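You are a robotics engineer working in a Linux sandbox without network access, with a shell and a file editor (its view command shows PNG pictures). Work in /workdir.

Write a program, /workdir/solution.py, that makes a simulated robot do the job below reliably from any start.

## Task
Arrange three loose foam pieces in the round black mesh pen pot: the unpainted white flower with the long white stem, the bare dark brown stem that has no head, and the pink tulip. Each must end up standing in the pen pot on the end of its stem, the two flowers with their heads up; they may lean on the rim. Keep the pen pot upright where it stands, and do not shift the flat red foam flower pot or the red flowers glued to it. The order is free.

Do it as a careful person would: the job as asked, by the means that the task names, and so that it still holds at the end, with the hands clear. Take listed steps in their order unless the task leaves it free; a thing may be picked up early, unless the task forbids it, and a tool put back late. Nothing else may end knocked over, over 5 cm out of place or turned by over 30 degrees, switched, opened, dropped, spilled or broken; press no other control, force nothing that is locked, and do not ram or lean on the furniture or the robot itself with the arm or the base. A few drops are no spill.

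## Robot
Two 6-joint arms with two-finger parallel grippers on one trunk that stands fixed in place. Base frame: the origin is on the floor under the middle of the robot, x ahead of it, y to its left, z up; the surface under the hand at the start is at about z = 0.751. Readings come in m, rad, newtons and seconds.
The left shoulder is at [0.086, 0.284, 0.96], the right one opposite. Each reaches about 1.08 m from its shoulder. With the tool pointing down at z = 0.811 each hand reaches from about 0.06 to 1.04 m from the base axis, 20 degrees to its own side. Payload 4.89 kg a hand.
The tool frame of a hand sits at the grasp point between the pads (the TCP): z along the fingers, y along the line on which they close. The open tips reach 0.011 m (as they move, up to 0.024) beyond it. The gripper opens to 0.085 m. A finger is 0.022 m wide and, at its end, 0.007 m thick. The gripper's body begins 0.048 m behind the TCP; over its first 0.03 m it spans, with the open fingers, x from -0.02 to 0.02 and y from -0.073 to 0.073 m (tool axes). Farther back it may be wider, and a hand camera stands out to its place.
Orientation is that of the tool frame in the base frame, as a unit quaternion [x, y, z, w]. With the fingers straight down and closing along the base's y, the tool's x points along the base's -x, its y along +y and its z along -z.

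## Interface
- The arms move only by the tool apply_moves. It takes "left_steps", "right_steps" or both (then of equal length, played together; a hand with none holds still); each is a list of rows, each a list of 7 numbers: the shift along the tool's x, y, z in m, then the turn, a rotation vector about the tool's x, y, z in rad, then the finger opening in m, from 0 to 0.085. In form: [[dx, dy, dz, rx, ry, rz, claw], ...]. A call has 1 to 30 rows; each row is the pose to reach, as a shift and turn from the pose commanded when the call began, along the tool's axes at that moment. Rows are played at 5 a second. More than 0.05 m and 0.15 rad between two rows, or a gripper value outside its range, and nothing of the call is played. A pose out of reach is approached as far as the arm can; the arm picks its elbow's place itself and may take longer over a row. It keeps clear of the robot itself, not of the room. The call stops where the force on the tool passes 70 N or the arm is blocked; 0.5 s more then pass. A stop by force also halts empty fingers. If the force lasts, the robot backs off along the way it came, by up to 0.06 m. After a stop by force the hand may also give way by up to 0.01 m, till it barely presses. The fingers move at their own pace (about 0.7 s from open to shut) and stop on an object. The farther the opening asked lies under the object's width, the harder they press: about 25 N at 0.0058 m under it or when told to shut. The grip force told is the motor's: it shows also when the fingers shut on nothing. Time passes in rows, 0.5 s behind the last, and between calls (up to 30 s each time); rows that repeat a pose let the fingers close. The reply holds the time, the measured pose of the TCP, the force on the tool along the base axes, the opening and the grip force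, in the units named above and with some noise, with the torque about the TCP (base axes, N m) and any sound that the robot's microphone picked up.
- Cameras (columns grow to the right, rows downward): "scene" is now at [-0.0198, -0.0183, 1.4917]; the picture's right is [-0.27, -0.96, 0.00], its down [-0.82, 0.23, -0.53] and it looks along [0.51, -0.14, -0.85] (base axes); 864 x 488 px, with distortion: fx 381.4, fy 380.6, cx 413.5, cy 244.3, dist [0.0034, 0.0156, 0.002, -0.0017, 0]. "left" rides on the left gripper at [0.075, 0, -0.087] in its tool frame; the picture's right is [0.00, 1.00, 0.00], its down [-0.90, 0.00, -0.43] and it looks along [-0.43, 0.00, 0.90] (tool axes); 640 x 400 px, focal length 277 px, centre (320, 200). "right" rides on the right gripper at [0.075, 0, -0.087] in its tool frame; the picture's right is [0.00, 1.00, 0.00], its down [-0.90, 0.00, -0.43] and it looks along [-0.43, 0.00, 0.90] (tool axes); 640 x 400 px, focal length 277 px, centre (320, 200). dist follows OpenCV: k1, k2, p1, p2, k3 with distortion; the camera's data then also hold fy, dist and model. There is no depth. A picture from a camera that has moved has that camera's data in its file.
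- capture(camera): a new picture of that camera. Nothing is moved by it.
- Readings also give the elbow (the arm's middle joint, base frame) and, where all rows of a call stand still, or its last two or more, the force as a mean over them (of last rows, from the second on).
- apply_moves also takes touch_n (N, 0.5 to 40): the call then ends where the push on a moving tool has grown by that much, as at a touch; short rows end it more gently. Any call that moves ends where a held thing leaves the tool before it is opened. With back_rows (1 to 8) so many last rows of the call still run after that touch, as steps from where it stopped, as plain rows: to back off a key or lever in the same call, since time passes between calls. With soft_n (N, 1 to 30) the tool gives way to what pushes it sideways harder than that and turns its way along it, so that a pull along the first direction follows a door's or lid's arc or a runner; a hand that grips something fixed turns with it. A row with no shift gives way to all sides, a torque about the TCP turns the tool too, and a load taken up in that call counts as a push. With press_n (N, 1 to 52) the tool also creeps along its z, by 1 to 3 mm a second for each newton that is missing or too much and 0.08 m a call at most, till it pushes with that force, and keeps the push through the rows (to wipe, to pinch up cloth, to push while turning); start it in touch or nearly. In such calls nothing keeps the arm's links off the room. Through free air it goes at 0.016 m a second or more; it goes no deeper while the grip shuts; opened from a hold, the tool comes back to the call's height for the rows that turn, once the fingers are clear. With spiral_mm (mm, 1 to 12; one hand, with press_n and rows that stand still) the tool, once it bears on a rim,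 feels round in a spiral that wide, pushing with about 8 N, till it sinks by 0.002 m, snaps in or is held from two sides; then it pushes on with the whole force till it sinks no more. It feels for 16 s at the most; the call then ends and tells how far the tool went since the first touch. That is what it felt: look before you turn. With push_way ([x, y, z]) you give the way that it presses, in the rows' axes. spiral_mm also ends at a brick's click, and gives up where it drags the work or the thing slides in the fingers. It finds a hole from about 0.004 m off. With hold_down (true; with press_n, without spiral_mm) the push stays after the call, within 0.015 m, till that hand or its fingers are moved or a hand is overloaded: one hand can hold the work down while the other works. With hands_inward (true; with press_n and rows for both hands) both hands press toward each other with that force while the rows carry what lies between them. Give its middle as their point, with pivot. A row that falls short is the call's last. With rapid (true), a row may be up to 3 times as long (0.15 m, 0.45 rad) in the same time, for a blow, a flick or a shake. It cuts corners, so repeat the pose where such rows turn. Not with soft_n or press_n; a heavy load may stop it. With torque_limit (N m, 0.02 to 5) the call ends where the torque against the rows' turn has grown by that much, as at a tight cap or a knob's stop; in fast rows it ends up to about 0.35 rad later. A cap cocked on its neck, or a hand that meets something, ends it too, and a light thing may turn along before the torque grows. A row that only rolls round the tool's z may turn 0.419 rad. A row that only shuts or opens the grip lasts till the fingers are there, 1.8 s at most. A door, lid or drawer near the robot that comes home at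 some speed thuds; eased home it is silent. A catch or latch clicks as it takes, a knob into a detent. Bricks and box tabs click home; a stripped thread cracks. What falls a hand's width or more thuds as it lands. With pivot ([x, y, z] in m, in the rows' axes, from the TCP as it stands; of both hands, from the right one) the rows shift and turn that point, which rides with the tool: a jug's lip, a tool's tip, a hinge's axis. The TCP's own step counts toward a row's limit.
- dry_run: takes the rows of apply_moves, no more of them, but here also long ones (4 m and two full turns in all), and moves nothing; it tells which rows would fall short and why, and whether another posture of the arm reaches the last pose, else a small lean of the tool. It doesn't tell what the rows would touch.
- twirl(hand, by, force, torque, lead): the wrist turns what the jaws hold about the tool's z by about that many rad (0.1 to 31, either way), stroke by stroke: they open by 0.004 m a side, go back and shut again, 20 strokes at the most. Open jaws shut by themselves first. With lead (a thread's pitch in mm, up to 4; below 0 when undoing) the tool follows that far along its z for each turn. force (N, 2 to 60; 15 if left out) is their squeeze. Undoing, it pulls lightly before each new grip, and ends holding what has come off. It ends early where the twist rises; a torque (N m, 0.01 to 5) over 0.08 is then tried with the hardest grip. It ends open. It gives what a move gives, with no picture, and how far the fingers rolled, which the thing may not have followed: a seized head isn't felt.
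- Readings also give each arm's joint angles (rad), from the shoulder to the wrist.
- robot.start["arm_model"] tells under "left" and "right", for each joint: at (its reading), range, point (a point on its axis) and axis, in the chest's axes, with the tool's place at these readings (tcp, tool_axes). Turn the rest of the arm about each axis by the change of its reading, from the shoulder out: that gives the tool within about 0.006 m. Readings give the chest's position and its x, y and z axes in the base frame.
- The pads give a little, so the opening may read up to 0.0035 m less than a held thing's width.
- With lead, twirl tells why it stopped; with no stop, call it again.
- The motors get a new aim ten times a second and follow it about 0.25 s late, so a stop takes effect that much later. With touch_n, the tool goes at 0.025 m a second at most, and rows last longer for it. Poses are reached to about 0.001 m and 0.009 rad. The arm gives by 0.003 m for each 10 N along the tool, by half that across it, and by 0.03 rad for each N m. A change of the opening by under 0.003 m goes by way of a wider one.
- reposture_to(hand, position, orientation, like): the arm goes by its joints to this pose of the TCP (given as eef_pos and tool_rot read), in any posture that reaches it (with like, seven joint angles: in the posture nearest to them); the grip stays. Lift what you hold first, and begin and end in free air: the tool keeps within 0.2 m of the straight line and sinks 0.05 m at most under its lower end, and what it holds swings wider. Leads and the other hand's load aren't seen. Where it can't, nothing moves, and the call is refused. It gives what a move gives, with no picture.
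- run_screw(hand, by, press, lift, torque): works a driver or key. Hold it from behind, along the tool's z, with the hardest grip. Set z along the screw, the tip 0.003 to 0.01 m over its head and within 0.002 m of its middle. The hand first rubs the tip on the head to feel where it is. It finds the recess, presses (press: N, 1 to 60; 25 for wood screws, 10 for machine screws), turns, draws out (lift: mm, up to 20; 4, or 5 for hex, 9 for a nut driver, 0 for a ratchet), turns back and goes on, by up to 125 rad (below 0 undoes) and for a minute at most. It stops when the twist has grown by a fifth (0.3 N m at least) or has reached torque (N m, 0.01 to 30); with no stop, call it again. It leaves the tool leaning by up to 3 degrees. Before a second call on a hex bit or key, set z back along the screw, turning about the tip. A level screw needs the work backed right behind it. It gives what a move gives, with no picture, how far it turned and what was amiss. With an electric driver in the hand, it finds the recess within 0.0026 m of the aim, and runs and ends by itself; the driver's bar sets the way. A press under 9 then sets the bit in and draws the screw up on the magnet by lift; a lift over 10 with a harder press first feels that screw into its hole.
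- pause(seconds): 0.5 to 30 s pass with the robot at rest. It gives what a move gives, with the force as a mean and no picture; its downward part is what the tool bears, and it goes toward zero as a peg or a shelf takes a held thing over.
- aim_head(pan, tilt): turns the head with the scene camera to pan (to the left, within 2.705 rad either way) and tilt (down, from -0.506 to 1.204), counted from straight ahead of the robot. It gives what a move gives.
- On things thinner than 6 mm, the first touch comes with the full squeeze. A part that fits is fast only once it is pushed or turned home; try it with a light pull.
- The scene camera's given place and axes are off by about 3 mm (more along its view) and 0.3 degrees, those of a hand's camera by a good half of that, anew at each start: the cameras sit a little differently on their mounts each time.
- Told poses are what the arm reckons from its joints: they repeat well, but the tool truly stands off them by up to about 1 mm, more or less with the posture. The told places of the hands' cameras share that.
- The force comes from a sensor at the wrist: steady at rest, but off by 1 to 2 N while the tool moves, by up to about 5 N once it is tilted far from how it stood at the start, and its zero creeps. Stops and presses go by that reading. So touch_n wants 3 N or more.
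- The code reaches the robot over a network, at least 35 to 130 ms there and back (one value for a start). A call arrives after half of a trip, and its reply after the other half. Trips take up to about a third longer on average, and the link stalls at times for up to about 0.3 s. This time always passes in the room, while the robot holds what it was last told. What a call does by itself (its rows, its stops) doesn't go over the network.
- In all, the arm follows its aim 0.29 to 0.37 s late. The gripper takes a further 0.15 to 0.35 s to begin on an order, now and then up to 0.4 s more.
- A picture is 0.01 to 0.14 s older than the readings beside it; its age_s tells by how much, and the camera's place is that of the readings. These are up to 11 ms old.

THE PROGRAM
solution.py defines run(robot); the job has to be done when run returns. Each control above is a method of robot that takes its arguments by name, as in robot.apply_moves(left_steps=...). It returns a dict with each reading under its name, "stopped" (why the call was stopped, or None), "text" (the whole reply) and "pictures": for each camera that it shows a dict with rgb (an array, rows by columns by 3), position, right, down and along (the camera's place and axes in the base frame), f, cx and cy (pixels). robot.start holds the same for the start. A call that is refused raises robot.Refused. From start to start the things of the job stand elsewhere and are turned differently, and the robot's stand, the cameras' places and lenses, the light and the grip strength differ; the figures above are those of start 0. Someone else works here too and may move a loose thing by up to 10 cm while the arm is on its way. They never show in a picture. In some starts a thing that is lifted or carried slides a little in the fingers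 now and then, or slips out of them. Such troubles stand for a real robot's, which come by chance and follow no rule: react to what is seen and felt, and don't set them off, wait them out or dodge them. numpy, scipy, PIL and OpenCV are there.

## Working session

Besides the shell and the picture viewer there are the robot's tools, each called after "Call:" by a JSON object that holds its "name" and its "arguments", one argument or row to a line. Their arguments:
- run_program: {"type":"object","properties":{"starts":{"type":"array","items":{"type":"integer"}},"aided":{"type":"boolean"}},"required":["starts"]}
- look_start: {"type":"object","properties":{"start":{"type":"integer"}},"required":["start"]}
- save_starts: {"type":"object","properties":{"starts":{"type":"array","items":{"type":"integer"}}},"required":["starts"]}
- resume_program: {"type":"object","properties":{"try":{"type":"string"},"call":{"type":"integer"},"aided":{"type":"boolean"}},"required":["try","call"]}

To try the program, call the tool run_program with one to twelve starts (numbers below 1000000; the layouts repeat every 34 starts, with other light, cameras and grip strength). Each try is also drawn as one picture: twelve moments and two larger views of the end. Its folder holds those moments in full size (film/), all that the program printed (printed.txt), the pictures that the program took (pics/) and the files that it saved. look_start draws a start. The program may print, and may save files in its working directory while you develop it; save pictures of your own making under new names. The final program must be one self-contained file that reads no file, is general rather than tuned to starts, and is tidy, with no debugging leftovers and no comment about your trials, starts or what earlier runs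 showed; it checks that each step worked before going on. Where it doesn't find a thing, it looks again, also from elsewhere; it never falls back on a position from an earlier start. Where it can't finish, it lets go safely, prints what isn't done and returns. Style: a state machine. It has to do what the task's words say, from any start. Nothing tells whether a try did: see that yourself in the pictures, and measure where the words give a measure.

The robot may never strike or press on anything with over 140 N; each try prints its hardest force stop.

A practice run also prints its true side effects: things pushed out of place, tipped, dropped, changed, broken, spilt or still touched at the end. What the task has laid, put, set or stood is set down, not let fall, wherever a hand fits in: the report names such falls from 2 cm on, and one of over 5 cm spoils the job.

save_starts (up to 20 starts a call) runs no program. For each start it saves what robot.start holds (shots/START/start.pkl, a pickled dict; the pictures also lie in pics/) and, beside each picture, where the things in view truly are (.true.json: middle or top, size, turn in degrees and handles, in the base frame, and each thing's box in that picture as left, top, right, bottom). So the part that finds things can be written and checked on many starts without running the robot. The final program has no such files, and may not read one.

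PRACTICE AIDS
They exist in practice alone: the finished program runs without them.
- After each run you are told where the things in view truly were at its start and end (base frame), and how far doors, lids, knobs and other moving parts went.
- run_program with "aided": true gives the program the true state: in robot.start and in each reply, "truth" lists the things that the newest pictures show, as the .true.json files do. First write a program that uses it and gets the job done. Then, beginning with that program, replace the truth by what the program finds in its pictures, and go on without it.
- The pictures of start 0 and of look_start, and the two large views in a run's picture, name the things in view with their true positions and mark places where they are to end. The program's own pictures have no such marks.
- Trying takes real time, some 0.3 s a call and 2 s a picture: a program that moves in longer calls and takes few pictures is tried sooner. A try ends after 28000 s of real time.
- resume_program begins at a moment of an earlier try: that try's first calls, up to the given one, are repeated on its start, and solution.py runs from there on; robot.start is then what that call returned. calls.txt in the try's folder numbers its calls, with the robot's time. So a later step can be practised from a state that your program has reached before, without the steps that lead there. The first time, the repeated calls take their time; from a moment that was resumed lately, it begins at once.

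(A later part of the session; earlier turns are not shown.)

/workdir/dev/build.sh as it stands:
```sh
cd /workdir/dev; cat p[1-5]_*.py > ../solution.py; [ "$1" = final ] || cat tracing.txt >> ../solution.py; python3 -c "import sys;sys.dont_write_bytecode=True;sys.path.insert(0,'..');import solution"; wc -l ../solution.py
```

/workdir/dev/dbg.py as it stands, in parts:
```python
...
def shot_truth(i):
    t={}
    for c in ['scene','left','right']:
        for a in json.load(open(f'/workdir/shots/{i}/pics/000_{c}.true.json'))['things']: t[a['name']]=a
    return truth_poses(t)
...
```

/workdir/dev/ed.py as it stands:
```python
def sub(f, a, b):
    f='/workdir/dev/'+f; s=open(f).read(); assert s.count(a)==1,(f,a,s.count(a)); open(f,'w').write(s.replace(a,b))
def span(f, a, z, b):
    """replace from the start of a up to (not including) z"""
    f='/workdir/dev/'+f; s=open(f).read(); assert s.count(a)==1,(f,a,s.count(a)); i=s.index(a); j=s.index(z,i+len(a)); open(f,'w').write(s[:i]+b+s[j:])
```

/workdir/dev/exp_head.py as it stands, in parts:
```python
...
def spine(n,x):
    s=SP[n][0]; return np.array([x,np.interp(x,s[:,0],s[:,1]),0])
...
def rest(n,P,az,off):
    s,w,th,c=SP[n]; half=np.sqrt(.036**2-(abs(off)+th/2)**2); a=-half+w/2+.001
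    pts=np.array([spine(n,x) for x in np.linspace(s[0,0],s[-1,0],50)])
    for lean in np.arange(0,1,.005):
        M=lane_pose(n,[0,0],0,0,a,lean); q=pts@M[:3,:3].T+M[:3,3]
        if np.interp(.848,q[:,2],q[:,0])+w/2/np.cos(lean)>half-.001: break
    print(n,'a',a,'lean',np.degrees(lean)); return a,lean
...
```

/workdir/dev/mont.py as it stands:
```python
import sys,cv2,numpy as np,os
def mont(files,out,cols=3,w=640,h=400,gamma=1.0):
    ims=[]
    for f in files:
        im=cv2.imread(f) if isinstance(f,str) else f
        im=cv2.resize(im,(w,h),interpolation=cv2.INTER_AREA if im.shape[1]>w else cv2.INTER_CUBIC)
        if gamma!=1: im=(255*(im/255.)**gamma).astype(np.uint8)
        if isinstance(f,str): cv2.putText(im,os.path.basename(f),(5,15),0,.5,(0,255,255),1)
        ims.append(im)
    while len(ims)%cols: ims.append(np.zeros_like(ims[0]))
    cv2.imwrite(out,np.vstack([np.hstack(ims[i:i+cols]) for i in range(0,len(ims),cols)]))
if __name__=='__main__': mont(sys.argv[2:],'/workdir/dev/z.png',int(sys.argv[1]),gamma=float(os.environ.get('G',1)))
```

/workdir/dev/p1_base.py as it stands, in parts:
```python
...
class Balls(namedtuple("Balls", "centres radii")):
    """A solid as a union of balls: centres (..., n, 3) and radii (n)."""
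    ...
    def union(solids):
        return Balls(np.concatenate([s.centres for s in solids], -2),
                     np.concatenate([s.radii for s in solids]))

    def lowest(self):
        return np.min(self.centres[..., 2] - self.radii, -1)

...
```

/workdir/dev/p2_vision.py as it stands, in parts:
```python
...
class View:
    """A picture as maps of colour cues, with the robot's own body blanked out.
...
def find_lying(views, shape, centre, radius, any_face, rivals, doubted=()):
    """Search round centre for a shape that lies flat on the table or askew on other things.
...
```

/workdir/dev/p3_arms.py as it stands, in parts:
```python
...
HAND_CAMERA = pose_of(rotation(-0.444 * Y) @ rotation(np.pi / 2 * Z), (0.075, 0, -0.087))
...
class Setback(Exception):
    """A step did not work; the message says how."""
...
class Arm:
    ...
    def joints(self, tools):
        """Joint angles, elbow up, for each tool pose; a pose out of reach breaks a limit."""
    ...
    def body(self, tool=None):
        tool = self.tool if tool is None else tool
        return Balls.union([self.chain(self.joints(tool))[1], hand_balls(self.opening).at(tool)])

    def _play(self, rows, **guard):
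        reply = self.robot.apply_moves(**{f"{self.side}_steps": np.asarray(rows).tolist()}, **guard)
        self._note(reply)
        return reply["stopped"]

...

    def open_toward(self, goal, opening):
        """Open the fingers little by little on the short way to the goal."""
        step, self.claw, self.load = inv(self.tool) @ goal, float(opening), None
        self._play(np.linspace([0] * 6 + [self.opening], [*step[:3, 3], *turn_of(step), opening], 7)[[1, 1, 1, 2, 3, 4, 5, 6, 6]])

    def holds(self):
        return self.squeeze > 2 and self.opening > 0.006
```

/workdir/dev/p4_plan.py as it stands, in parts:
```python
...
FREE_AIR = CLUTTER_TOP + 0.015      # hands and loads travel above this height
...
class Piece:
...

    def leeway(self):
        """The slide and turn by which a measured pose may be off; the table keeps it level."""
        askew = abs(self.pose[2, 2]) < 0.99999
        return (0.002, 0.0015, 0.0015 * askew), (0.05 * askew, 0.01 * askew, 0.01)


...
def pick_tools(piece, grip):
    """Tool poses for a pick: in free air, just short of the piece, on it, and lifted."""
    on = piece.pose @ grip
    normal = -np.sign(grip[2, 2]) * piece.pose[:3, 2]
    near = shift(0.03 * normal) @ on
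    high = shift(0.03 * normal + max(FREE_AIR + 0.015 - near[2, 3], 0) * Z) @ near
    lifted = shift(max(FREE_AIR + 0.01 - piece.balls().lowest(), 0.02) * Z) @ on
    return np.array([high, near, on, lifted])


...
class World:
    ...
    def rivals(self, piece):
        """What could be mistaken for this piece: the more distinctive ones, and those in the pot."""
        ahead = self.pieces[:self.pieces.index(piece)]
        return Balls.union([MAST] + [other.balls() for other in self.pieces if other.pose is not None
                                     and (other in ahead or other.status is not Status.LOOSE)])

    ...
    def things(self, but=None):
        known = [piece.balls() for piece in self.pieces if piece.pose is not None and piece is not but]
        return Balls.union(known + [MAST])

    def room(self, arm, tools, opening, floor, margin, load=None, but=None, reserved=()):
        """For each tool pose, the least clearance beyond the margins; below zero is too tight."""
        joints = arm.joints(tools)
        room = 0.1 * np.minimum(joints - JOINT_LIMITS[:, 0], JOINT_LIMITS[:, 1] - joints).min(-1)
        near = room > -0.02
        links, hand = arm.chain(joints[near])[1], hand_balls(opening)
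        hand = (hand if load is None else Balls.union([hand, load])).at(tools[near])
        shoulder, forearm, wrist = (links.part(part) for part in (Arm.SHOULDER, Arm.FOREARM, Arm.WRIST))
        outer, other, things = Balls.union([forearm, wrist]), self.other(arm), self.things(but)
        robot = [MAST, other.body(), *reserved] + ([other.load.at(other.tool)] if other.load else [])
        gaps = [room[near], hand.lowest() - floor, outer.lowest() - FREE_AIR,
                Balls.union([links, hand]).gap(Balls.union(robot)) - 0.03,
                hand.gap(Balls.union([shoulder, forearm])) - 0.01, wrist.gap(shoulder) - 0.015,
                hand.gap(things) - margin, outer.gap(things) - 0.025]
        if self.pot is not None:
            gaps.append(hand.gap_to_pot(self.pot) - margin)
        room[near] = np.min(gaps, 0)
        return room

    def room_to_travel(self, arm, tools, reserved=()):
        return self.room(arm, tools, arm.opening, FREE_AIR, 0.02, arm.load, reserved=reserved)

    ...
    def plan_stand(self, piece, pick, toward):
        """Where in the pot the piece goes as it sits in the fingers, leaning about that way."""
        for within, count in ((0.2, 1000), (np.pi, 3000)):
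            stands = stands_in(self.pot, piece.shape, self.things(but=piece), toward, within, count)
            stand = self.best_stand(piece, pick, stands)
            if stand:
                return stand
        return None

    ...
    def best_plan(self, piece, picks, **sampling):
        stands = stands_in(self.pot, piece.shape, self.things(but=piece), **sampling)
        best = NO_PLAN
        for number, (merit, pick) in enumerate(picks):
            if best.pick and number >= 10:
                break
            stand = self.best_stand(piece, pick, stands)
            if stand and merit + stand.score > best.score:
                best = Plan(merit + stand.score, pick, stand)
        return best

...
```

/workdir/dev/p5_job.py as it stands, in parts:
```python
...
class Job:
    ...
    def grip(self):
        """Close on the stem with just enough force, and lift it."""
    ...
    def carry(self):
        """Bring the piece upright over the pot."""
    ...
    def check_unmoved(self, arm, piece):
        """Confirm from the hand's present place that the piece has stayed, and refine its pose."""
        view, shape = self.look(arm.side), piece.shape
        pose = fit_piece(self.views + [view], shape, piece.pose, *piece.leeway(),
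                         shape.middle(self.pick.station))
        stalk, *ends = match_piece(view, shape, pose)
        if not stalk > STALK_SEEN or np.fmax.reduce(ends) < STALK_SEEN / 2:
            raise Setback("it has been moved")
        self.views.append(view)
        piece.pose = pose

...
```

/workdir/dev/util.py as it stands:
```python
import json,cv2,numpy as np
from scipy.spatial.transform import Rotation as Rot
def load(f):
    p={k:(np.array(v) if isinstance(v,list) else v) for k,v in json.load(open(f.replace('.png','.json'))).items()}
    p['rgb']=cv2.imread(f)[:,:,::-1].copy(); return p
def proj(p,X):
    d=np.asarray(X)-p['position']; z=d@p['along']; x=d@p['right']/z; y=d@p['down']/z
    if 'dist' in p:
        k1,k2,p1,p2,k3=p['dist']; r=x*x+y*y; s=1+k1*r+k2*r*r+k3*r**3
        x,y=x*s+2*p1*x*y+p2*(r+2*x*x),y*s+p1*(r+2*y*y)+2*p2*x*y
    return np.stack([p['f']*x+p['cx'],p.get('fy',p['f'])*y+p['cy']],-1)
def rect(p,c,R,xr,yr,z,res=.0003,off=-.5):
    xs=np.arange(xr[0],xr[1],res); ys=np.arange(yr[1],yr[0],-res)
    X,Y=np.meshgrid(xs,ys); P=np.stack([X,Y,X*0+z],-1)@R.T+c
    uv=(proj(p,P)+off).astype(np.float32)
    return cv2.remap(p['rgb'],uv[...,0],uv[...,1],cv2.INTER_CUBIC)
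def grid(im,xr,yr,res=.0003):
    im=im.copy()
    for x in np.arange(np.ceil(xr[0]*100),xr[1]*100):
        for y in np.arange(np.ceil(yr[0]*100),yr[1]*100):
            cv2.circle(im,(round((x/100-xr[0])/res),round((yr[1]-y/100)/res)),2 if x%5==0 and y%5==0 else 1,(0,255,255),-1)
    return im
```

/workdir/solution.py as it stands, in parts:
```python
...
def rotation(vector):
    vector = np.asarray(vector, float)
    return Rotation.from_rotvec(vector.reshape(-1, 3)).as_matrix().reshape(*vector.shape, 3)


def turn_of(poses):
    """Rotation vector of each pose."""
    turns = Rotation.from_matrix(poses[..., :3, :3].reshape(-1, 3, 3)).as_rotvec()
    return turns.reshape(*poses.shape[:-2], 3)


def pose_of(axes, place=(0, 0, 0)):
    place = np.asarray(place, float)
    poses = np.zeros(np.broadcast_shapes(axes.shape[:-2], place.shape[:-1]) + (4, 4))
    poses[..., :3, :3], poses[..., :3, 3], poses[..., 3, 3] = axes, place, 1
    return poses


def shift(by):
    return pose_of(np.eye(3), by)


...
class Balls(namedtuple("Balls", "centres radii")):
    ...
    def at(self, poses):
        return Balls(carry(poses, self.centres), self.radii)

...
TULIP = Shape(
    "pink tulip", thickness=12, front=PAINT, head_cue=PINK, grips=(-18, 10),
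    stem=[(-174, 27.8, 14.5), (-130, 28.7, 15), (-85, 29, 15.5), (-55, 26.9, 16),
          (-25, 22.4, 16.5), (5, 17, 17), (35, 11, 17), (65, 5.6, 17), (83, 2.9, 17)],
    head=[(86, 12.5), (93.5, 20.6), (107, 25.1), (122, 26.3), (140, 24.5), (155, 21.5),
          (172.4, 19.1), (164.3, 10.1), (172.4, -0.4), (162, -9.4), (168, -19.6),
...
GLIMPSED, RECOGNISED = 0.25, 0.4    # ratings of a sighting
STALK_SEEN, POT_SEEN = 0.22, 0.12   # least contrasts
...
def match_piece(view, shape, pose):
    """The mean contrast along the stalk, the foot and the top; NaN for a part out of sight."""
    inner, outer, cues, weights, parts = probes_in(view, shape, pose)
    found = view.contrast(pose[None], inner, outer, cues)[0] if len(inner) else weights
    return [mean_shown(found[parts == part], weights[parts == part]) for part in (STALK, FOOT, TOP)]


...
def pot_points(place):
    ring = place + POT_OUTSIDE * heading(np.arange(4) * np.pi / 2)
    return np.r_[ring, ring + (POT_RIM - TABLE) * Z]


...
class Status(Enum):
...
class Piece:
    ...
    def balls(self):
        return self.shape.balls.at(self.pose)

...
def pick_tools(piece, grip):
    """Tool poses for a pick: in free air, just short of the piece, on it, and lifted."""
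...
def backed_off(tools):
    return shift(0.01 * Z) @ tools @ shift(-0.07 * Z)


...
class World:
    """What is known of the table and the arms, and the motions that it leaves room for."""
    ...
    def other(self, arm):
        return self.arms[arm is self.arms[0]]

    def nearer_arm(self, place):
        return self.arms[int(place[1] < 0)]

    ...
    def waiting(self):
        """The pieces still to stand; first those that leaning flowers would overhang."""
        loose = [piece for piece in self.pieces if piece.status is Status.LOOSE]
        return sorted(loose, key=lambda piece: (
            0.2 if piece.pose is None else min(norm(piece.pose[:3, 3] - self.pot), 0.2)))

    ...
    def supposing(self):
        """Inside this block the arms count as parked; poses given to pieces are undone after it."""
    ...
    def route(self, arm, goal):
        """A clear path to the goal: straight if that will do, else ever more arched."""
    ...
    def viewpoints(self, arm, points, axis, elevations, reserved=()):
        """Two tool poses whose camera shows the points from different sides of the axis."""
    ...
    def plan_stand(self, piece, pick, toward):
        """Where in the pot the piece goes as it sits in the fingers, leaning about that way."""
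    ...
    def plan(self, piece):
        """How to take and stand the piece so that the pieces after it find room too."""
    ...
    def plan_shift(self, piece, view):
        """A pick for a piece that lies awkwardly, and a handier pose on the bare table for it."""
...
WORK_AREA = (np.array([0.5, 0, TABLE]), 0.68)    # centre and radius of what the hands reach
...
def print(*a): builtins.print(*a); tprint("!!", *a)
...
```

```bash
cd /workdir/dev; ls; cat t8.py dbg.py ed.py t11.py held.py ov.py; ls ../shots
```

```text
a.txt
b.txt
base0.py
build.sh
dbg.py
ed.py
exp_head.py
held.py
m0.png
m12.png
m18.png
m24.png
m30.png
m6.png
mont.py
o1.txt
o2.txt
ov.py
p1_base.py
p2_vision.py
p3_arms.py
p4_plan.py
p5_job.py
pots.pkl
r1.pkl
r2.pkl
rows.pkl
shapes0.py
t1.py
t10.py
t11.py
t12.py
t13.py
t14.py
t15.py
t16.py
t17.py
t18.py
t19.py
t2.py
t3.py
t4.py
t5.py
t6.py
t7.py
t8.py
t9.py
trace.txt
tracing.txt
util.py
z.png
z2.png
from dbg import *
pots=pickle.load(open('pots.pkl','rb'))
rg=np.random.default_rng(int(sys.argv[1]))
jit=float(sys.argv[2])
def go(w,a,g,tag):
    t=time.time();p=w.route(a,g);st=inv(np.r_[a.tool[None],p[:-1]])@p
    assert norm(st[:,:3,3],axis=1).max()<.045 and norm(turn_of(st),axis=1).max()<.12 and np.abs(p[-1]-g).max()<1e-4
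    a.tool=p[-1];t=time.time()-t
    return f' {tag}{len(p)}'+(f'({t:.1f}s)' if t>.7 else '')
for i in range(int(sys.argv[1])%2,34,2):
    class R: start=pickle.load(open(f'../shots/{i}/start.pkl','rb'))
    w=World(R);T=shot_truth(i);w.pot=pots[i]+np.r_[rg.normal(0,jit/2,2),0]
    for p in w.pieces:p.pose=shift(np.r_[rg.normal(0,jit,2),0])@T[p.shape]@pose_of(rotation(Z*rg.normal(0,jit*10)*(p.shape is not TULIP)))
    print(i,'pot',w.pot[:2],''.join(go(w,a,a.rest,'park') for a in w.arms))
    for p in w.waiting():
        s='   '+p.shape.name[:5];t0=time.time()
        try:
            a=w.nearer_arm(p.pose[:3,3])
            for v in w.viewpoints(a,p.balls().centres[::2],p.pose[:3,0],(.95,1.4)): s+=go(w,a,v,'v')
            t=time.time();pl=w.plan(p)
            if not pl.pick:
                k,pp=w.plan_shift(p,lambda c:c[...,0].max(-1)<T[TULIP][0,3]-.12);s+=f' SHIFT {k.arm.side} {k.station:.2f} {pp[:2,3]-p.pose[:2,3]}'
                a.tool=a.rest;a=k.arm;a.tool=pick_tools(p,k.grip)[3];p.pose=pp;g=pick_tools(p,k.grip)[3];p.pose=None;a.load=p.shape.balls.at(inv(k.grip));s+=go(w,a,g,'mv');a.load=None;p.pose=pp;pl=w.plan(p)
            k=pl.pick;s+=f' {k.arm.side} tilt {np.arccos(abs(k.grip[2,2])):.2f} A{int((k.symmetry@k.grip)[0,0]>0)} st {k.station} {time.time()-t:.1f}s'
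            if k.arm is not a:s+=go(w,a,a.rest,'PARK')
            a=k.arm;o=w.other(a);tl=pick_tools(p,k.grip);a.opening=.03;s+=go(w,a,tl[0],'appr')
            a.tool=tl[3];a.opening=.015;a.load=p.shape.balls.at(inv(k.grip));p.pose=None
            st=w.plan_stand(p,k,pl.stand.way);s+=go(w,a,st.hover@k.grip,'carry')
            z=a.tool[:3,2];s+=f' score {st.score*1000:.1f} handaz {np.degrees(np.arctan2(-z[1],-z[0])):.0f}'
            res=[a.body(x) for x in(st.deep@k.grip,st.leaning@k.grip,backed_off(st.leaning@k.grip))]+[p.shape.balls.at(st.leaning)]
            pts=np.r_[carry(st.hover@k.symmetry,p.shape.spine[:12:2]),[w.pot,w.pot+.05*Z,w.pot+.1*Z]]
            vs=w.viewpoints(o,pts,Z,(.5,1.0),res)
            for v in vs: s+=go(w,o,v,'o')
            e=(vs@HAND_CAMERA)[:,:3,3]-w.pot-.12*Z;s+=f' az {np.degrees(np.arctan2(e[:,1],e[:,0])).round()} d {norm(e,axis=1).round(2)}'
            st=w.plan_stand(p,k,pl.stand.way);s+=go(w,a,st.hover@k.grip,'align')
            a.load=None;a.opening=.036;p.pose=st.leaning;p.status=Status.STANDING;a.tool=backed_off(st.leaning@k.grip);s+=go(w,a,a.rest,'park');a.opening=.085
            for v in w.viewpoints(o,p.balls().centres[::2],Z,(.8,1.25)): s+=go(w,o,v,'v')
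            s+=go(w,o,o.rest,'park')
        except Setback as e:
            s+=' FAIL '+str(e)
            for a in w.arms:a.tool=a.rest;a.load=None
        print(s,f'{time.time()-t0:.1f}s',flush=True)
import sys,glob,time,pickle,json,os
sys.path.insert(0,'/workdir/dev')
for _f in sorted(glob.glob('/workdir/dev/p[0-9]_*.py')): exec(compile(open(_f).read(),_f,'exec'))
from util import load,rect,grid
from mont import mont
np.set_printoptions(precision=3,suppress=True,linewidth=200)
def draw(im,view,shape,pose,col=(0,255,0),k=1):
    pts=shape.outline[0]
    for z,c in((1,col),(-1,(0,200,255))):
        u,v=view.pixels(carry(pose,pts+z*Z*shape.thickness/2))
        for a,b in zip(u,v): cv2.circle(im,(int(((a+.5)*k-.5)*16),int(((b+.5)*k-.5)*16)),10*k,c,-1,cv2.LINE_AA,4)
def drawpot(im,view,p,k=1):
    for h in(0,.098):
        u,v=view.pixels(p+heading(np.linspace(0,6.28,20))*.04+h*Z)
        for a,b in zip(u,v): cv2.circle(im,(int(((a+.5)*k-.5)*16),int(((b+.5)*k-.5)*16)),10*k,(255,0,255),-1,cv2.LINE_AA,4)
RT=Rotation.from_matrix([[-0.9988, -0.016, 0.0459], [0.0329, -0.918, 0.3951], [0.0358, 0.3961, 0.9175]]).as_matrix()
def shot_truth(i):
    t={}
    for c in ['scene','left','right']:
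        for a in json.load(open(f'/workdir/shots/{i}/pics/000_{c}.true.json'))['things']: t[a['name']]=a
    return truth_poses(t)
def truth_poses(t):
    o={}
    a=t['foam stem'];o[BROWN_STEM]=pose_of(rotation(np.radians(a['yaw'])*Z),a['centre'])@pose_of(rotation(-.044*Z))
    a=t['unpainted foam flower'];o[WHITE_FLOWER]=pose_of(rotation(np.radians(a['yaw']+90)*Z),a['centre'])
    o[TULIP]=pose_of(RT,t['foam tulip']['centre'])
    a=t.get('pen pot');o['pot']=None if a is None else np.r_[a.get('centre',a.get('top'))[:2],TABLE]
    return o
SH={s.name:s for s in(TULIP,WHITE_FLOWER,BROWN_STEM)}
TN={"pink tulip": "foam tulip", "white flower": "unpainted foam flower", "brown stem": "foam stem"}
class Log:
    def __init__(s,d):
        L=pickle.load(open(f'/workdir/runs/{d}/log.pkl','rb'));s.pics={e[1]:e for e in L if e[0]=='view'};s.ev=[e for e in L if e[0]!='view']
    def pic(s,i):
        p=dict(s.pics[i][2]);p['rgb']=cv2.imdecode(p['rgb'],1);return p
    def view(s,i):
        e=s.pics[i];v=View(s.pic(i),e[3],Balls(*e[4]));v.id=i;return v
    def true(s,i,name):
        t=s.pics[i][5].get(TN.get(name,name));return None if not t else np.array(t.get('centre',t.get('top')))
    def overlay(s,i,items,crop=True,size=(480,400)):
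        v=s.view(i);k=2;im=(255*(s.pic(i)['rgb'][...,::-1]/255)**.8).astype(np.uint8)
        im[np.isnan(v.cues[0])]//=np.array([1,2,2],np.uint8)
        im=cv2.resize(im,None,fx=k,fy=k,interpolation=cv2.INTER_CUBIC);P=[]
        for sh,pose in items:
            if pose is None: continue
            if sh is None: drawpot(im,v,pose,k);P.append(pot_points(pose))
            else: draw(im,v,sh,pose,k=k);P.append(carry(pose,sh.balls.centres))
        if crop and P:
            u,w=v.pixels(np.concatenate(P));H,W=im.shape[:2];u=np.clip(u*k,0,W);w=np.clip(w*k,0,H)
            h=min(max(np.ptp(w),np.ptp(u)*size[1]/size[0])+80,H);ww=h*size[0]/size[1]
            x0=int(np.clip((u.min()+u.max()-ww)/2,0,W-ww));y0=int(np.clip((w.min()+w.max()-h)/2,0,H-h));im=im[y0:y0+int(h),x0:x0+int(ww)]
        im=cv2.resize(im,size,interpolation=cv2.INTER_AREA);cv2.putText(im,str(i),(5,15),0,.5,(0,255,255),1);return im
def sub(f, a, b):
    f='/workdir/dev/'+f; s=open(f).read(); assert s.count(a)==1,(f,a,s.count(a)); open(f,'w').write(s.replace(a,b))
def span(f, a, z, b):
    """replace from the start of a up to (not including) z"""
    f='/workdir/dev/'+f; s=open(f).read(); assert s.count(a)==1,(f,a,s.count(a)); i=s.index(a); j=s.index(z,i+len(a)); open(f,'w').write(s[:i]+b+s[j:])
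from dbg import *
for d in sys.argv[1:]:
    L=Log(d);ev=[e for e in L.ev if e[0]=='find_standing']
    for ids in dict.fromkeys(tuple(e[1]) for e in ev):
        V=[L.view(i) for i in ids];es={e[2]:e for e in ev if tuple(e[1])==ids};pot=list(es.values())[0][3][1];s=f'{d[9:]} {ids[0]}'
        for n,sh in SH.items():
            e0=list(es.values())[0]
            g=es[n][3][0] if n in es else e0[3][0]@inv(SH[e0[2]].stance())@sh.stance() if e0[3][0][2,0]>0 else pose_of(rotation(.5*Y),pot+(-.028,0,.008))@sh.stance()
            t=time.process_time();r=find_standing(V,sh,g,pot);tr=L.true(ids[-1],n);t=time.process_time()-t
            f=lambda x:','.join(str(round(a*1000)) for a in x)
            M=matches(V,sh,r.pose) if r.pose is not None else np.zeros((2,4))
            s+=f" | {n[:2]} {r.rating:.2f} s{M[0,2]*100:.0f},{M[1,2]*100:.0f} "+(f"e{f(r.pose[:3,3]-tr)} f{f(lower_end(sh,r.pose)[0]-pot)}" if n in es and r.pose is not None else 'ABSENT')
        print(s,f'{t:.0f}s',flush=True)
import sys,re
for d in sys.argv[1:]:
    print('=====',d);f=None;st=None;line=''
    for l in open(f'/workdir/runs/{d}/trace.txt'):
        m=re.search(r' o (0\.01\d+) ([\d.]+) F',l)
        if m: f=m[2]
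        if l.startswith('== '): st=l.split()[1]
        if l.startswith(('== aim','== grip')):
            if line: print(line)
            line='' if st=='grip' else '  '+l.split()[2]+f' F={f}';new=st=='grip' or new
        m=re.search(r'fit_held \[.*?\] (\w+) \w+ foot moved \[(.*?)\] gain (\S+).*ERR \[(.*?)\]',l)
        if m:
            if new: line=m[1]+line;new=False
            line+=f" | {st[0]} {','.join(str(round(float(x))) for x in m[2].split())} g{m[3][1:]} e{','.join(str(round(float(x))) for x in m[4].split())}"
        if l.startswith('!!') and st in('aim','lower','carry','verify','release'): line+=' !!'+l.split(':')[1][:14]
    print(line)
from dbg import *
ims=[]
for a in sys.argv[2:]:
    if 'start' in a: L=Log(a);continue
    i=int(a);items={}
    for e in L.ev:
        if i in e[1]: items[e[2]]=e[5]
    ims.append(L.overlay(i,[(SH.get(k),v) for k,v in items.items()]))
mont(ims,'z.png',int(sys.argv[1]),480,400)
0
1
10
11
12
13
14
15
16
17
18
19
2
20
21
22
23
24
25
26
27
28
29
3
30
31
32
33
4
5
6
7
8
9
```

```bash
cd /workdir/dev; cat > e.py <<'EOF'
from ed import *
sub('p5_job.py','''        stalk, *ends = match_piece(view, shape, pose)
        if not stalk > STALK_SEEN or np.fmax.reduce(ends) < STALK_SEEN / 2:''','''        foot, top, stalk, _ = match_piece(view, shape, pose)
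        if not stalk > STALK_SEEN or np.fmax(foot, top) < STALK_SEEN / 2:''')
span('p3_arms.py','    def open_toward','    def holds','''    def open_toward(self, goal, opening):
        """Open the fingers little by little on the short way to the goal."""
        step, self.claw, self.load = inv(self.tool) @ goal, float(opening), None
        rows = np.linspace([0] * 6 + [self.opening], [*step[:3, 3], *turn_of(step), opening], 7)
        self._play([rows[1], rows[1], *rows[1:], rows[-1]])

''')
EOF
python3 e.py; bash build.sh; cd ..; python3 -m pyflakes solution.py 2>&1 | head; grep -nE "\b(rate|rate_stalk|rate_outline|rate_fit|matches|let_go)\(" dev/p*.py
cd dev; cat > t8.py <<'EOF'
from dbg import *
pots=pickle.load(open('pots.pkl','rb'))
rg=np.random.default_rng(int(sys.argv[1]))
jit=float(sys.argv[2])
def go(w,a,g,tag):
    t=time.time();p=w.route(a,g);st=inv(np.r_[a.tool[None],p[:-1]])@p
    assert norm(st[:,:3,3],axis=1).max()<.045 and norm(turn_of(st),axis=1).max()<.12 and np.abs(p[-1]-g).max()<1e-4
    a.tool=p[-1];t=time.time()-t
    return f' {tag}{len(p)}'+(f'({t:.1f}s)' if t>.7 else '')
class FV:
    def cue_at(s,c,k): return (c[...,0]<T[TULIP][0,3]-.12)*1.
for i in range(int(sys.argv[1])%2,34,2):
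    class R: start=pickle.load(open(f'../shots/{i}/start.pkl','rb'))
    w=World(R);T=shot_truth(i);w.pot=pots[i]+np.r_[rg.normal(0,jit/2,2),0]
    for p in w.pieces:p.pose=shift(np.r_[rg.normal(0,jit,2),0])@T[p.shape]@pose_of(rotation(Z*rg.normal(0,jit*10)*(p.shape is not TULIP)))
    print(i,'pot',w.pot[:2],''.join(go(w,a,a.rest,'park') for a in w.arms))
    for p in w.waiting():
        s='   '+p.shape.name[:5];t0=time.time()
        try:
            a=w.nearer_arm(p.pose[:3,3])
            for v in w.viewpoints(a,p.balls().centres,p.pose[:3,0],(.95,1.4)): s+=go(w,a,v,'v')
            t=time.time()
            with w.supposing(): pl=w.plan(p)
            if not pl.pick:
                with w.supposing(): k,pp=w.plan_shift(p,FV())
                s+=f' SHIFT {k.arm.side} {k.station:.2f} {pp[:2,3]-p.pose[:2,3]}'
                a.tool=a.rest;a=k.arm;a.tool=pick_tools(p,k.grip)[3];p.pose=pp;g=pick_tools(p,k.grip)[3];p.pose=None;a.load=p.shape.balls.at(inv(k.grip));s+=go(w,a,g,'mv');a.load=None;p.pose=pp
                with w.supposing(): pl=w.plan(p)
            k=pl.pick;s+=f' {k.arm.side} tilt {np.arccos(abs(k.grip[2,2])):.2f} A{int((k.symmetry@k.grip)[0,0]>0)} st {k.station} {time.time()-t:.1f}s'
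            if k.arm is not a:s+=go(w,a,a.rest,'PARK')
            a=k.arm;o=w.other(a);tl=pick_tools(p,k.grip);a.opening=.03;s+=go(w,a,tl[0],'appr')
            a.tool=tl[3];a.opening=.015;a.load=p.shape.balls.at(inv(k.grip));p.pose=None
            st=w.plan_stand(p,k,pl.stand.way)
            if st is None: raise Setback('no stand')
            s+=go(w,a,st.hover@k.grip,'carry')
            z=a.tool[:3,2];s+=f' score {st.score*1000:.1f} handaz {np.degrees(np.arctan2(-z[1],-z[0])):.0f}'
            res=[a.body(x) for x in(st.deep@k.grip,st.settled@k.grip,backed_off(st.settled@k.grip))]+[p.shape.balls.at(x) for x in (st.halfway,st.settled)]
            pts=np.r_[carry(st.hover@k.symmetry,p.shape.spine[:13:2]),pot_points(w.pot)]
            vs=w.viewpoints(o,pts,Z,(.65,1.05),res)
            for v in vs: s+=go(w,o,v,'o')
            e=(vs@HAND_CAMERA)[:,:3,3]-w.pot-.12*Z;s+=f' az {np.degrees(np.arctan2(e[:,1],e[:,0])).round()} d {norm(e,axis=1).round(2)}'
            st=w.plan_stand(p,k,pl.stand.way)
            if st is None: raise Setback('no stand 2')
            s+=go(w,a,st.hover@k.grip,'align')
            a.load=None;a.opening=.044;p.pose=st.settled;p.status=Status.STANDING;a.tool=backed_off(st.settled@k.grip)
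            pts=np.concatenate([q.balls().centres[::2] for q in w.pieces if q.status is Status.STANDING]+[pot_points(w.pot)])
            for v in w.viewpoints(o,pts,Z,(.7,1.15)): s+=go(w,o,v,'v')
            for b in w.arms: s+=go(w,b,b.rest,'park');b.opening=.085
        except Setback as e:
            s+=' FAIL '+str(e)
            for a in w.arms:a.tool=a.rest;a.load=None
        print(s,f'{time.time()-t0:.1f}s',flush=True)
EOF
export OMP_NUM_THREADS=1 OPENBLAS_NUM_THREADS=1; (timeout 560 python3 t8.py 0 0 > o1.txt 2>&1 &  timeout 560 python3 t8.py 1 0 > o2.txt 2>&1; wait); grep -c pot o1.txt o2.txt; grep -hE "FAIL|SHIFT|Error|s\)" o1.txt o2.txt; head -12 o1.txt
```

```text
1542 ../solution.py
python3.13: No module named pyflakes
o1.txt:17
o2.txt:17
   pink  v17 v12 left tilt 0.60 A0 st -0.018 2.0s appr13 FAIL the left arm has no clear way 3.4s
   white v9 v12 SHIFT right 0.00 [0.014 0.006] mv8 right tilt 0.60 A0 st 0.03 0.6s appr6 carry28 score 15.0 handaz -75 o5 o7 az [132.  60.] d [0.36 0.29] align2 v14 v12 park25 park23 1.1s
0 pot [0.358 0.102]  park10 park7
   brown v18 v11 left tilt 0.25 A1 st 0.06 4.9s appr16 carry25 score 26.3 handaz 64 o12 o8 az [ -68. -133.] d [0.25 0.27] align1 v3 v8 park13 park12 5.7s
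   pink  v14 v11 right tilt 0.60 A0 st -0.018 1.6s PARK14 appr30 carry21 score 23.4 handaz -71 o7 o12 az [ 90. 164.] d [0.28 0.26] align3 v11 v7 park10 park20 2.4s
   white v9 v22 right tilt 0.45 A0 st 0.055 0.6s appr40 carry19 score 21.9 handaz -81 o13 o17 az [ 48. -31.] d [0.3  0.33] align1 v4 v18 park29 park23 1.4s
2 pot [0.497 0.22 ]  park8 park8
   brown v10 v10 left tilt 0.40 A1 st 0.06 3.9s appr9 carry19 score 26.8 handaz 78 o14 o8 az [ -85. -145.] d [0.25 0.27] align2 v5 v15 park13 park17 4.4s
   pink  v14 v11 right tilt 0.60 A0 st -0.018 1.3s PARK15 appr30 carry20 score 23.6 handaz -66 o7 o8 az [120.  60.] d [0.28 0.28] align4 v4 v12 park16 park15 2.1s
   white v12 v12 right tilt 0.60 A0 st 0.03 0.4s appr13 carry27 score 20.6 handaz -80 o10 o10 az [131.  36.] d [0.31 0.29] align2 v3 v11 park9 park21 1.1s
4 pot [0.457 0.089]  park9 park9
   brown v10 v11 left tilt 0.60 A0 st -0.06 4.8s appr22 carry18 score 26.5 handaz 89 o11 o8 az [ -81. -140.] d [0.26 0.26] align1 v4 v7 park16 park13 5.5s
   pink  v15 v13 right tilt 0.60 A0 st -0.018 1.4s appr47 carry23 score 22.1 handaz -92 o8 o6 az [101. 164.] d [0.27 0.29] align2 v5 v6 park10 park16 2.0s
   white v9 v11 right tilt 0.60 A0 st 0.03 0.5s appr18 carry15 score 24.0 handaz -87 o9 o14 az [145.  43.] d [0.3  0.27] align2 v25 v7 park8 park23 1.1s
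```

```bash
cd /workdir/dev; grep -B3 -A2 FAIL o1.txt o2.txt; export OMP_NUM_THREADS=1 OPENBLAS_NUM_THREADS=1; (timeout 560 python3 t8.py 2 0.02 > o1.txt 2>&1 &  timeout 560 python3 t8.py 3 0.02 > o2.txt 2>&1; wait); grep -c pot o1.txt o2.txt; grep -hE "FAIL|SHIFT|Error|s\)" o1.txt o2.txt
```

```text
o2.txt-1 pot [0.414 0.008]  park6 park7
o2.txt-   brown v17 v11 right tilt 0.60 A0 st 0.06 5.4s PARK18 appr16 carry21 score 26.4 handaz -80 o11 o10 az [ 86. 151.] d [0.25 0.27] align1 v2 v8 park10 park17 6.0s
o2.txt:   pink  v17 v12 left tilt 0.60 A0 st -0.018 2.0s appr13 FAIL the left arm has no clear way 3.4s
o2.txt-   white v10 v14 right tilt 0.60 A0 st 0.03 0.6s appr15 carry28 score 23.5 handaz -69 o10 o9 az [ 80. 146.] d [0.28 0.28] align1 v13 v9 park11 park25 1.2s
o2.txt-3 pot [0.445 0.111]  park9 park9
o1.txt:17
o2.txt:17
   white v9 v11 SHIFT right 0.00 [0.005 0.005] mv26 right tilt 0.60 A0 st 0.03 0.6s appr6 carry22 score 18.2 handaz -70 o12 o9 az [ 68. 128.] d [0.28 0.3 ] align1 v2 v12 park17 park25 1.4s
   pink  v12 v10 left tilt 0.40 A1 st -0.018 1.4s appr15 FAIL the left arm has no clear way 2.7s
   white v9 v11 SHIFT right 0.00 [ 0.001 -0.001] mv39 right tilt 0.60 A0 st 0.03 0.6s appr6 carry16 score 20.5 handaz -89 o7 o5 az [105. 159.] d [0.28 0.29] align1 v16 v7 park11 park21 1.1s
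```

```bash
cd /workdir/dev; grep -B3 -A2 FAIL o1.txt o2.txt; sed -e "s/            s+=' FAIL '+str(e)/            s+=' FAIL '+str(e);pickle.dump((i,w.pot,[(q.pose,q.status.name) for q in w.pieces],a.side,a.tool,tuple(a.load),st.hover@k.grip,o.tool),open(f'fail{sys.argv[1]}.pkl','wb'));print(s);sys.exit()/" t8.py > t8b.py;  export OMP_NUM_THREADS=1 OPENBLAS_NUM_THREADS=1; python3 t8b.py 1 0 | tail -1 & python3 t8b.py 3 0.02 | tail -1; wait; ls fail*
cat > t20.py <<'EOF'
from dbg import *
for f in glob.glob('fail*.pkl'):
    i,pot,ps,side,tool,load,goal,ot=pickle.load(open(f,'rb'))
    class R: start=pickle.load(open(f'../shots/{i}/start.pkl','rb'))
    w=World(R);w.pot=pot
    for p,(a,b) in zip(w.pieces,ps):p.pose=a;p.status=Status[b]
    a=w.arms[side=='right'];a.tool=tool;a.load=Balls(*load);a.opening=.015;w.other(a).tool=ot
    print(i,pot,tool[:3,3],goal[:3,3],a.joints(tool),a.joints(goal),w.room_to_travel(a,np.array([tool,goal])),ot[:3,3],w.other(a).rest[:3,3])
    ok=0
    for _ in range(5):
        try: w.route(a,goal);ok+=1
        except Setback: pass
    print(ok)
EOF
python3 t20.py
```

```text
o2.txt-   white v13 v11 right tilt 0.60 A0 st 0.03 0.4s appr18 carry20 score 21.4 handaz -58 o11 o17 az [156.  66.] d [0.29 0.27] align1 v8 v33 park19 park25 1.0s
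o2.txt-15 pot [0.403 0.081]  park8 park7
o2.txt-   brown v10 v18 left tilt 0.45 A0 st -0.06 4.3s appr10 carry17 score 26.5 handaz 79 o10 o10 az [ -79. -140.] d [0.28 0.25] align1 v9 v5 park17 park12 5.0s
o2.txt:   pink  v12 v10 left tilt 0.40 A1 st -0.018 1.4s appr15 FAIL the left arm has no clear way 2.7s
o2.txt-   white v10 v19 right tilt 0.45 A0 st 0.03 0.6s appr35 carry17 score 24.2 handaz -89 o9 o8 az [ 65. 124.] d [0.3  0.26] align3 v18 v7 park17 park20 1.2s
o2.txt-17 pot [0.419 0.035]  park7 park11
   pink  v17 v12 left tilt 0.60 A0 st -0.018 1.8s appr13 FAIL the left arm has no clear way
   pink  v12 v10 left tilt 0.40 A1 st -0.018 1.6s appr15 FAIL the left arm has no clear way
fail1.pkl
fail3.pkl
15 [0.403 0.081 0.75 ] [0.683 0.026 0.927] [0.413 0.119 1.038] [0.269 0.51  1.752 2.751 1.233 0.241] [-0.094  0.022  2.026  1.218  0.605  0.46 ] [-0.023  0.006] [ 0.381 -0.324  1.233] [ 0.381 -0.324  1.233]
3
1 [0.414 0.008 0.75 ] [ 0.712 -0.007  0.926] [0.416 0.011 1.043] [ 0.329  0.606  1.721  3.032  1.325 -2.791] [ 0.19   0.009  2.084  1.981  0.594 -1.912] [-0.018  0.006] [ 0.38  -0.324  1.233] [ 0.38  -0.324  1.233]
5
```

```bash
cd /workdir/dev; cat > e.py <<'EOF'
from ed import *
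sub('p4_plan.py','''    def room(self, arm, tools''','''    def crowd(self, piece):
        """What the piece must leave room for in the pot: the others, the loose ones also when lifted."""
        loose = [other for other in self.waiting() if other is not piece and other.pose is not None]
        lifted = [other.balls().at(other.lift()) for other in loose]
        return Balls.union([self.things(but=piece)] + [Balls(centres, radii + 0.02) for centres, radii in lifted])

    def room(self, arm, tools''')
sub('p4_plan.py','''    def leeway(self):''','''    def lift(self):
        return shift(max(FREE_AIR + 0.01 - self.balls().lowest(), 0.02) * Z)

    def leeway(self):''')
sub('p4_plan.py','''    lifted = shift(max(FREE_AIR + 0.01 - piece.balls().lowest(), 0.02) * Z) @ on
    return np.array([high, near, on, lifted])''','''    return np.array([high, near, on, piece.lift() @ on])''')
sub('p4_plan.py','piece.shape, self.things(but=piece), toward','piece.shape, self.crowd(piece), toward')
sub('p4_plan.py','piece.shape, self.things(but=piece), **sampling','piece.shape, self.crowd(piece), **sampling')
EOF
python3 e.py; bash build.sh; rm fail*.pkl t8b.py; export OMP_NUM_THREADS=1 OPENBLAS_NUM_THREADS=1; (timeout 560 python3 t8.py 1 0 > o1.txt 2>&1 &  timeout 560 python3 t8.py 3 0.02 > o2.txt 2>&1; wait); grep -c pot o1.txt o2.txt; grep -hE "FAIL|SHIFT|Error|s\)" o1.txt o2.txt
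```

```text
1550 ../solution.py
o1.txt:17
o2.txt:17
   white v11 v10 SHIFT right 0.00 [ 0.046 -0.028] mv16 left tilt 0.60 A0 st 0.03 2.9s PARK10 appr16 carry29 score 21.5 handaz 52 o10 o16 az [-123.  -60.] d [0.25 0.32] align2 v22 v10 park19 park13 3.7s
   white v9 v14 SHIFT right 0.00 [ 0.01  -0.013] mv33 right tilt 0.45 A0 st 0.03 0.7s appr5 carry16 score 22.9 handaz -96 o8 o9 az [117.  49.] d [0.24 0.27] align1 v18 v5 park18 park21 1.3s
   pink  v14 v13 left tilt 0.30 A0 st -0.018 0.6s PARK19 appr32 carry41 score 11.4 handaz -127 o11 o17 az [-73. -21.] d [0.34 0.4 ] align1 v8 v10 FAIL the left arm has no clear way 2.0s
   white v9 v13 SHIFT right -0.10 [0.003 0.001] mv9 right tilt 0.60 A0 st 0.03 0.6s appr7 carry26 score 18.7 handaz -87 o9 o6 az [101. 162.] d [0.28 0.29] align5 v14 v7 park8 park26 1.2s
```

```bash
cd /workdir/dev; cat t15.py; cat t19.py; ls ../runs | tail -12
```

```text
from dbg import *
rows=[]
for d in sorted(os.listdir('../runs')):
    if not os.path.exists(f'../runs/{d}/log.pkl'): continue
    L=Log(d)
    for e in L.ev:
        if e[0]!='find_lying' or e[5] is None: continue
        sh=SH[e[2]];tr=L.true(e[1][-1],e[2])
        if tr is None: continue
        ok=norm(e[5][:2,3]-tr[:2])<.02;M=[]
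        for i in e[1]:
            v=L.view(i);inner,outer,cues,w,parts=probes_in(v,sh,e[5]);f=v.contrast(e[5][None],inner,outer,cues)[0]
            st=parts==STALK;mid=(inner+outer)/2;x=(mid[:,0]-sh.stem[0,0])/np.ptp(sh.stem[:,0]);side=(outer-inner)[:,1]>0
            seg=np.clip((x*4).astype(int),0,3)*2+side
            s=np.array([mean_shown(f[st&(seg==k)],w[st&(seg==k)]) for k in range(8)]);s=np.sort(s[~np.isnan(s)])
            M.append([*match_piece(v,sh,e[5]),s[:(len(s)+1)//2].mean() if len(s) else np.nan])
        M=np.array(M);rows.append((e[2],len(e[1]),ok,np.nanmin(M[:,0]),np.nanmin(M[:,3]),*np.fmax.reduce(M[:,1:3],initial=0),d,e[1][0],e[5][2,2]))
pickle.dump(rows,open('rows.pkl','wb'))
for n in SH:
  for nv in(1,2):
    for ok in(True,False):
        A=np.array([r[3:7] for r in rows if r[:3]==(n,nv,ok) and (r[9]>0 or n!='brown stem')])
        if len(A): print(n,nv,ok,len(A),'stalk,worst,foot,top',*(np.percentile(A,p,0).round(2) for p in((0,10,50) if ok else (50,90,100))))
print([np.round(r[2:7],2) for r in rows if r[0]=='brown stem' and r[9]<0][:6])
import pickle,numpy as np
R=pickle.load(open('r1.pkl','rb'))+pickle.load(open('r2.pkl','rb'))
print('Umean Umin Utop | Smean Stop Stopmax sep err')
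for n in ['pink tulip','white flower','brown stem']:
  for m in (False,True):
    for ok in(True,False):
        A=np.array([r[3] for r in R if r[:3]==(n,m,ok)]);print(n[:5],'signedfit' if m else 'edgefit',ok,len(A),*(' '.join(map(str,(np.nanpercentile(A,p,0)*100).round().astype(int)))+' /' for p in((0,50,100) if ok else(50,85,100))))
005_start35
006_start1
007_start1
007_start4
008_start11
008_start12
008_start19
008_start2
008_start31
008_start35
008_start6
008_start8
```

```bash
cd /workdir/dev; grep -n "def crowd" -A6 p4_plan.py; cat > t21.py <<'EOF'
from dbg import *
for i in range(int(sys.argv[1]),34,4):
    class R: start=pickle.load(open(f'../shots/{i}/start.pkl','rb'))
    w=World(R);T=shot_truth(i);v=View(R.start['pictures']['scene'],body=Balls.union([a.body() for a in w.arms]));s=str(i)
    for p in w.pieces:
        t=time.time();r=find_lying([v],p.shape,*WORK_AREA,False,w.rivals(p));p.pose=r.pose if r.rating>GLIMPSED else None
        vis=np.isfinite(v.cue_at(carry(T[p.shape],p.shape.balls.centres)[None],0)).mean()
        s+=f" | {p.shape.name[:5]} vis {vis:.1f} r {r.rating:.2f} e {'-' if r.pose is None else round(norm(r.pose[:2,3]-T[p.shape][:2,3])*1000)}"
    print(s,flush=True)
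EOF
export OMP_NUM_THREADS=1 OPENBLAS_NUM_THREADS=1; timeout 500 python3 t21.py 0 & timeout 500 python3 t21.py 3; wait
```

```text
161:    def crowd(self, piece):
162-        """What the piece must leave room for in the pot: the others, the loose ones also when lifted."""
163-        loose = [other for other in self.waiting() if other is not piece and other.pose is not None]
164-        lifted = [other.balls().at(other.lift()) for other in loose]
165-        return Balls.union([self.things(but=piece)] + [Balls(centres, radii + 0.02) for centres, radii in lifted])
166-
167-    def room(self, arm, tools, opening, floor, margin, load=None, but=None, reserved=()):
3 | pink  vis 1.0 r 0.49 e 5 | white vis 1.0 r 0.00 e - | brown vis 1.0 r 0.49 e 3
0 | pink  vis 1.0 r 0.60 e 4 | white vis 1.0 r 0.70 e 1 | brown vis 1.0 r 0.59 e 1
7 | pink  vis 1.0 r 0.52 e 8 | white vis 1.0 r 0.81 e 6 | brown vis 1.0 r 0.64 e 9
4 | pink  vis 1.0 r 0.47 e 8 | white vis 1.0 r 0.00 e - | brown vis 1.0 r 0.57 e 29
11 | pink  vis 1.0 r 0.50 e 5 | white vis 1.0 r 0.00 e - | brown vis 1.0 r 0.00 e -
8 | pink  vis 1.0 r 0.00 e - | white vis 1.0 r 0.00 e - | brown vis 1.0 r 0.00 e -
15 | pink  vis 1.0 r 0.62 e 9 | white vis 1.0 r 0.71 e 8 | brown vis 1.0 r 0.00 e -
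12 | pink  vis 1.0 r 0.54 e 5 | white vis 1.0 r 0.00 e - | brown vis 1.0 r 0.00 e -
16 | pink  vis 1.0 r 0.61 e 3 | white vis 1.0 r 0.65 e 2 | brown vis 0.9 r 0.28 e 92
19 | pink  vis 1.0 r 0.60 e 3 | white vis 1.0 r 0.00 e - | brown vis 1.0 r 0.00 e -
23 | pink  vis 1.0 r 0.44 e 12 | white vis 1.0 r 0.83 e 3 | brown vis 1.0 r 0.55 e 12
20 | pink  vis 1.0 r 0.49 e 3 | white vis 1.0 r 0.71 e 2 | brown vis 0.9 r 0.41 e 26
27 | pink  vis 1.0 r 0.59 e 11 | white vis 1.0 r 0.00 e - | brown vis 1.0 r 0.00 e -
24 | pink  vis 1.0 r 0.50 e 67 | white vis 1.0 r 0.76 e 10 | brown vis 1.0 r 0.25 e 678
31 | pink  vis 1.0 r 0.00 e - | white vis 1.0 r 0.00 e - | brown vis 1.0 r 0.00 e -
28 | pink  vis 1.0 r 0.00 e - | white vis 1.0 r 0.00 e - | brown vis 1.0 r 0.00 e -
32 | pink  vis 1.0 r 0.44 e 5 | white vis 1.0 r 0.00 e - | brown vis 1.0 r 0.00 e -
```

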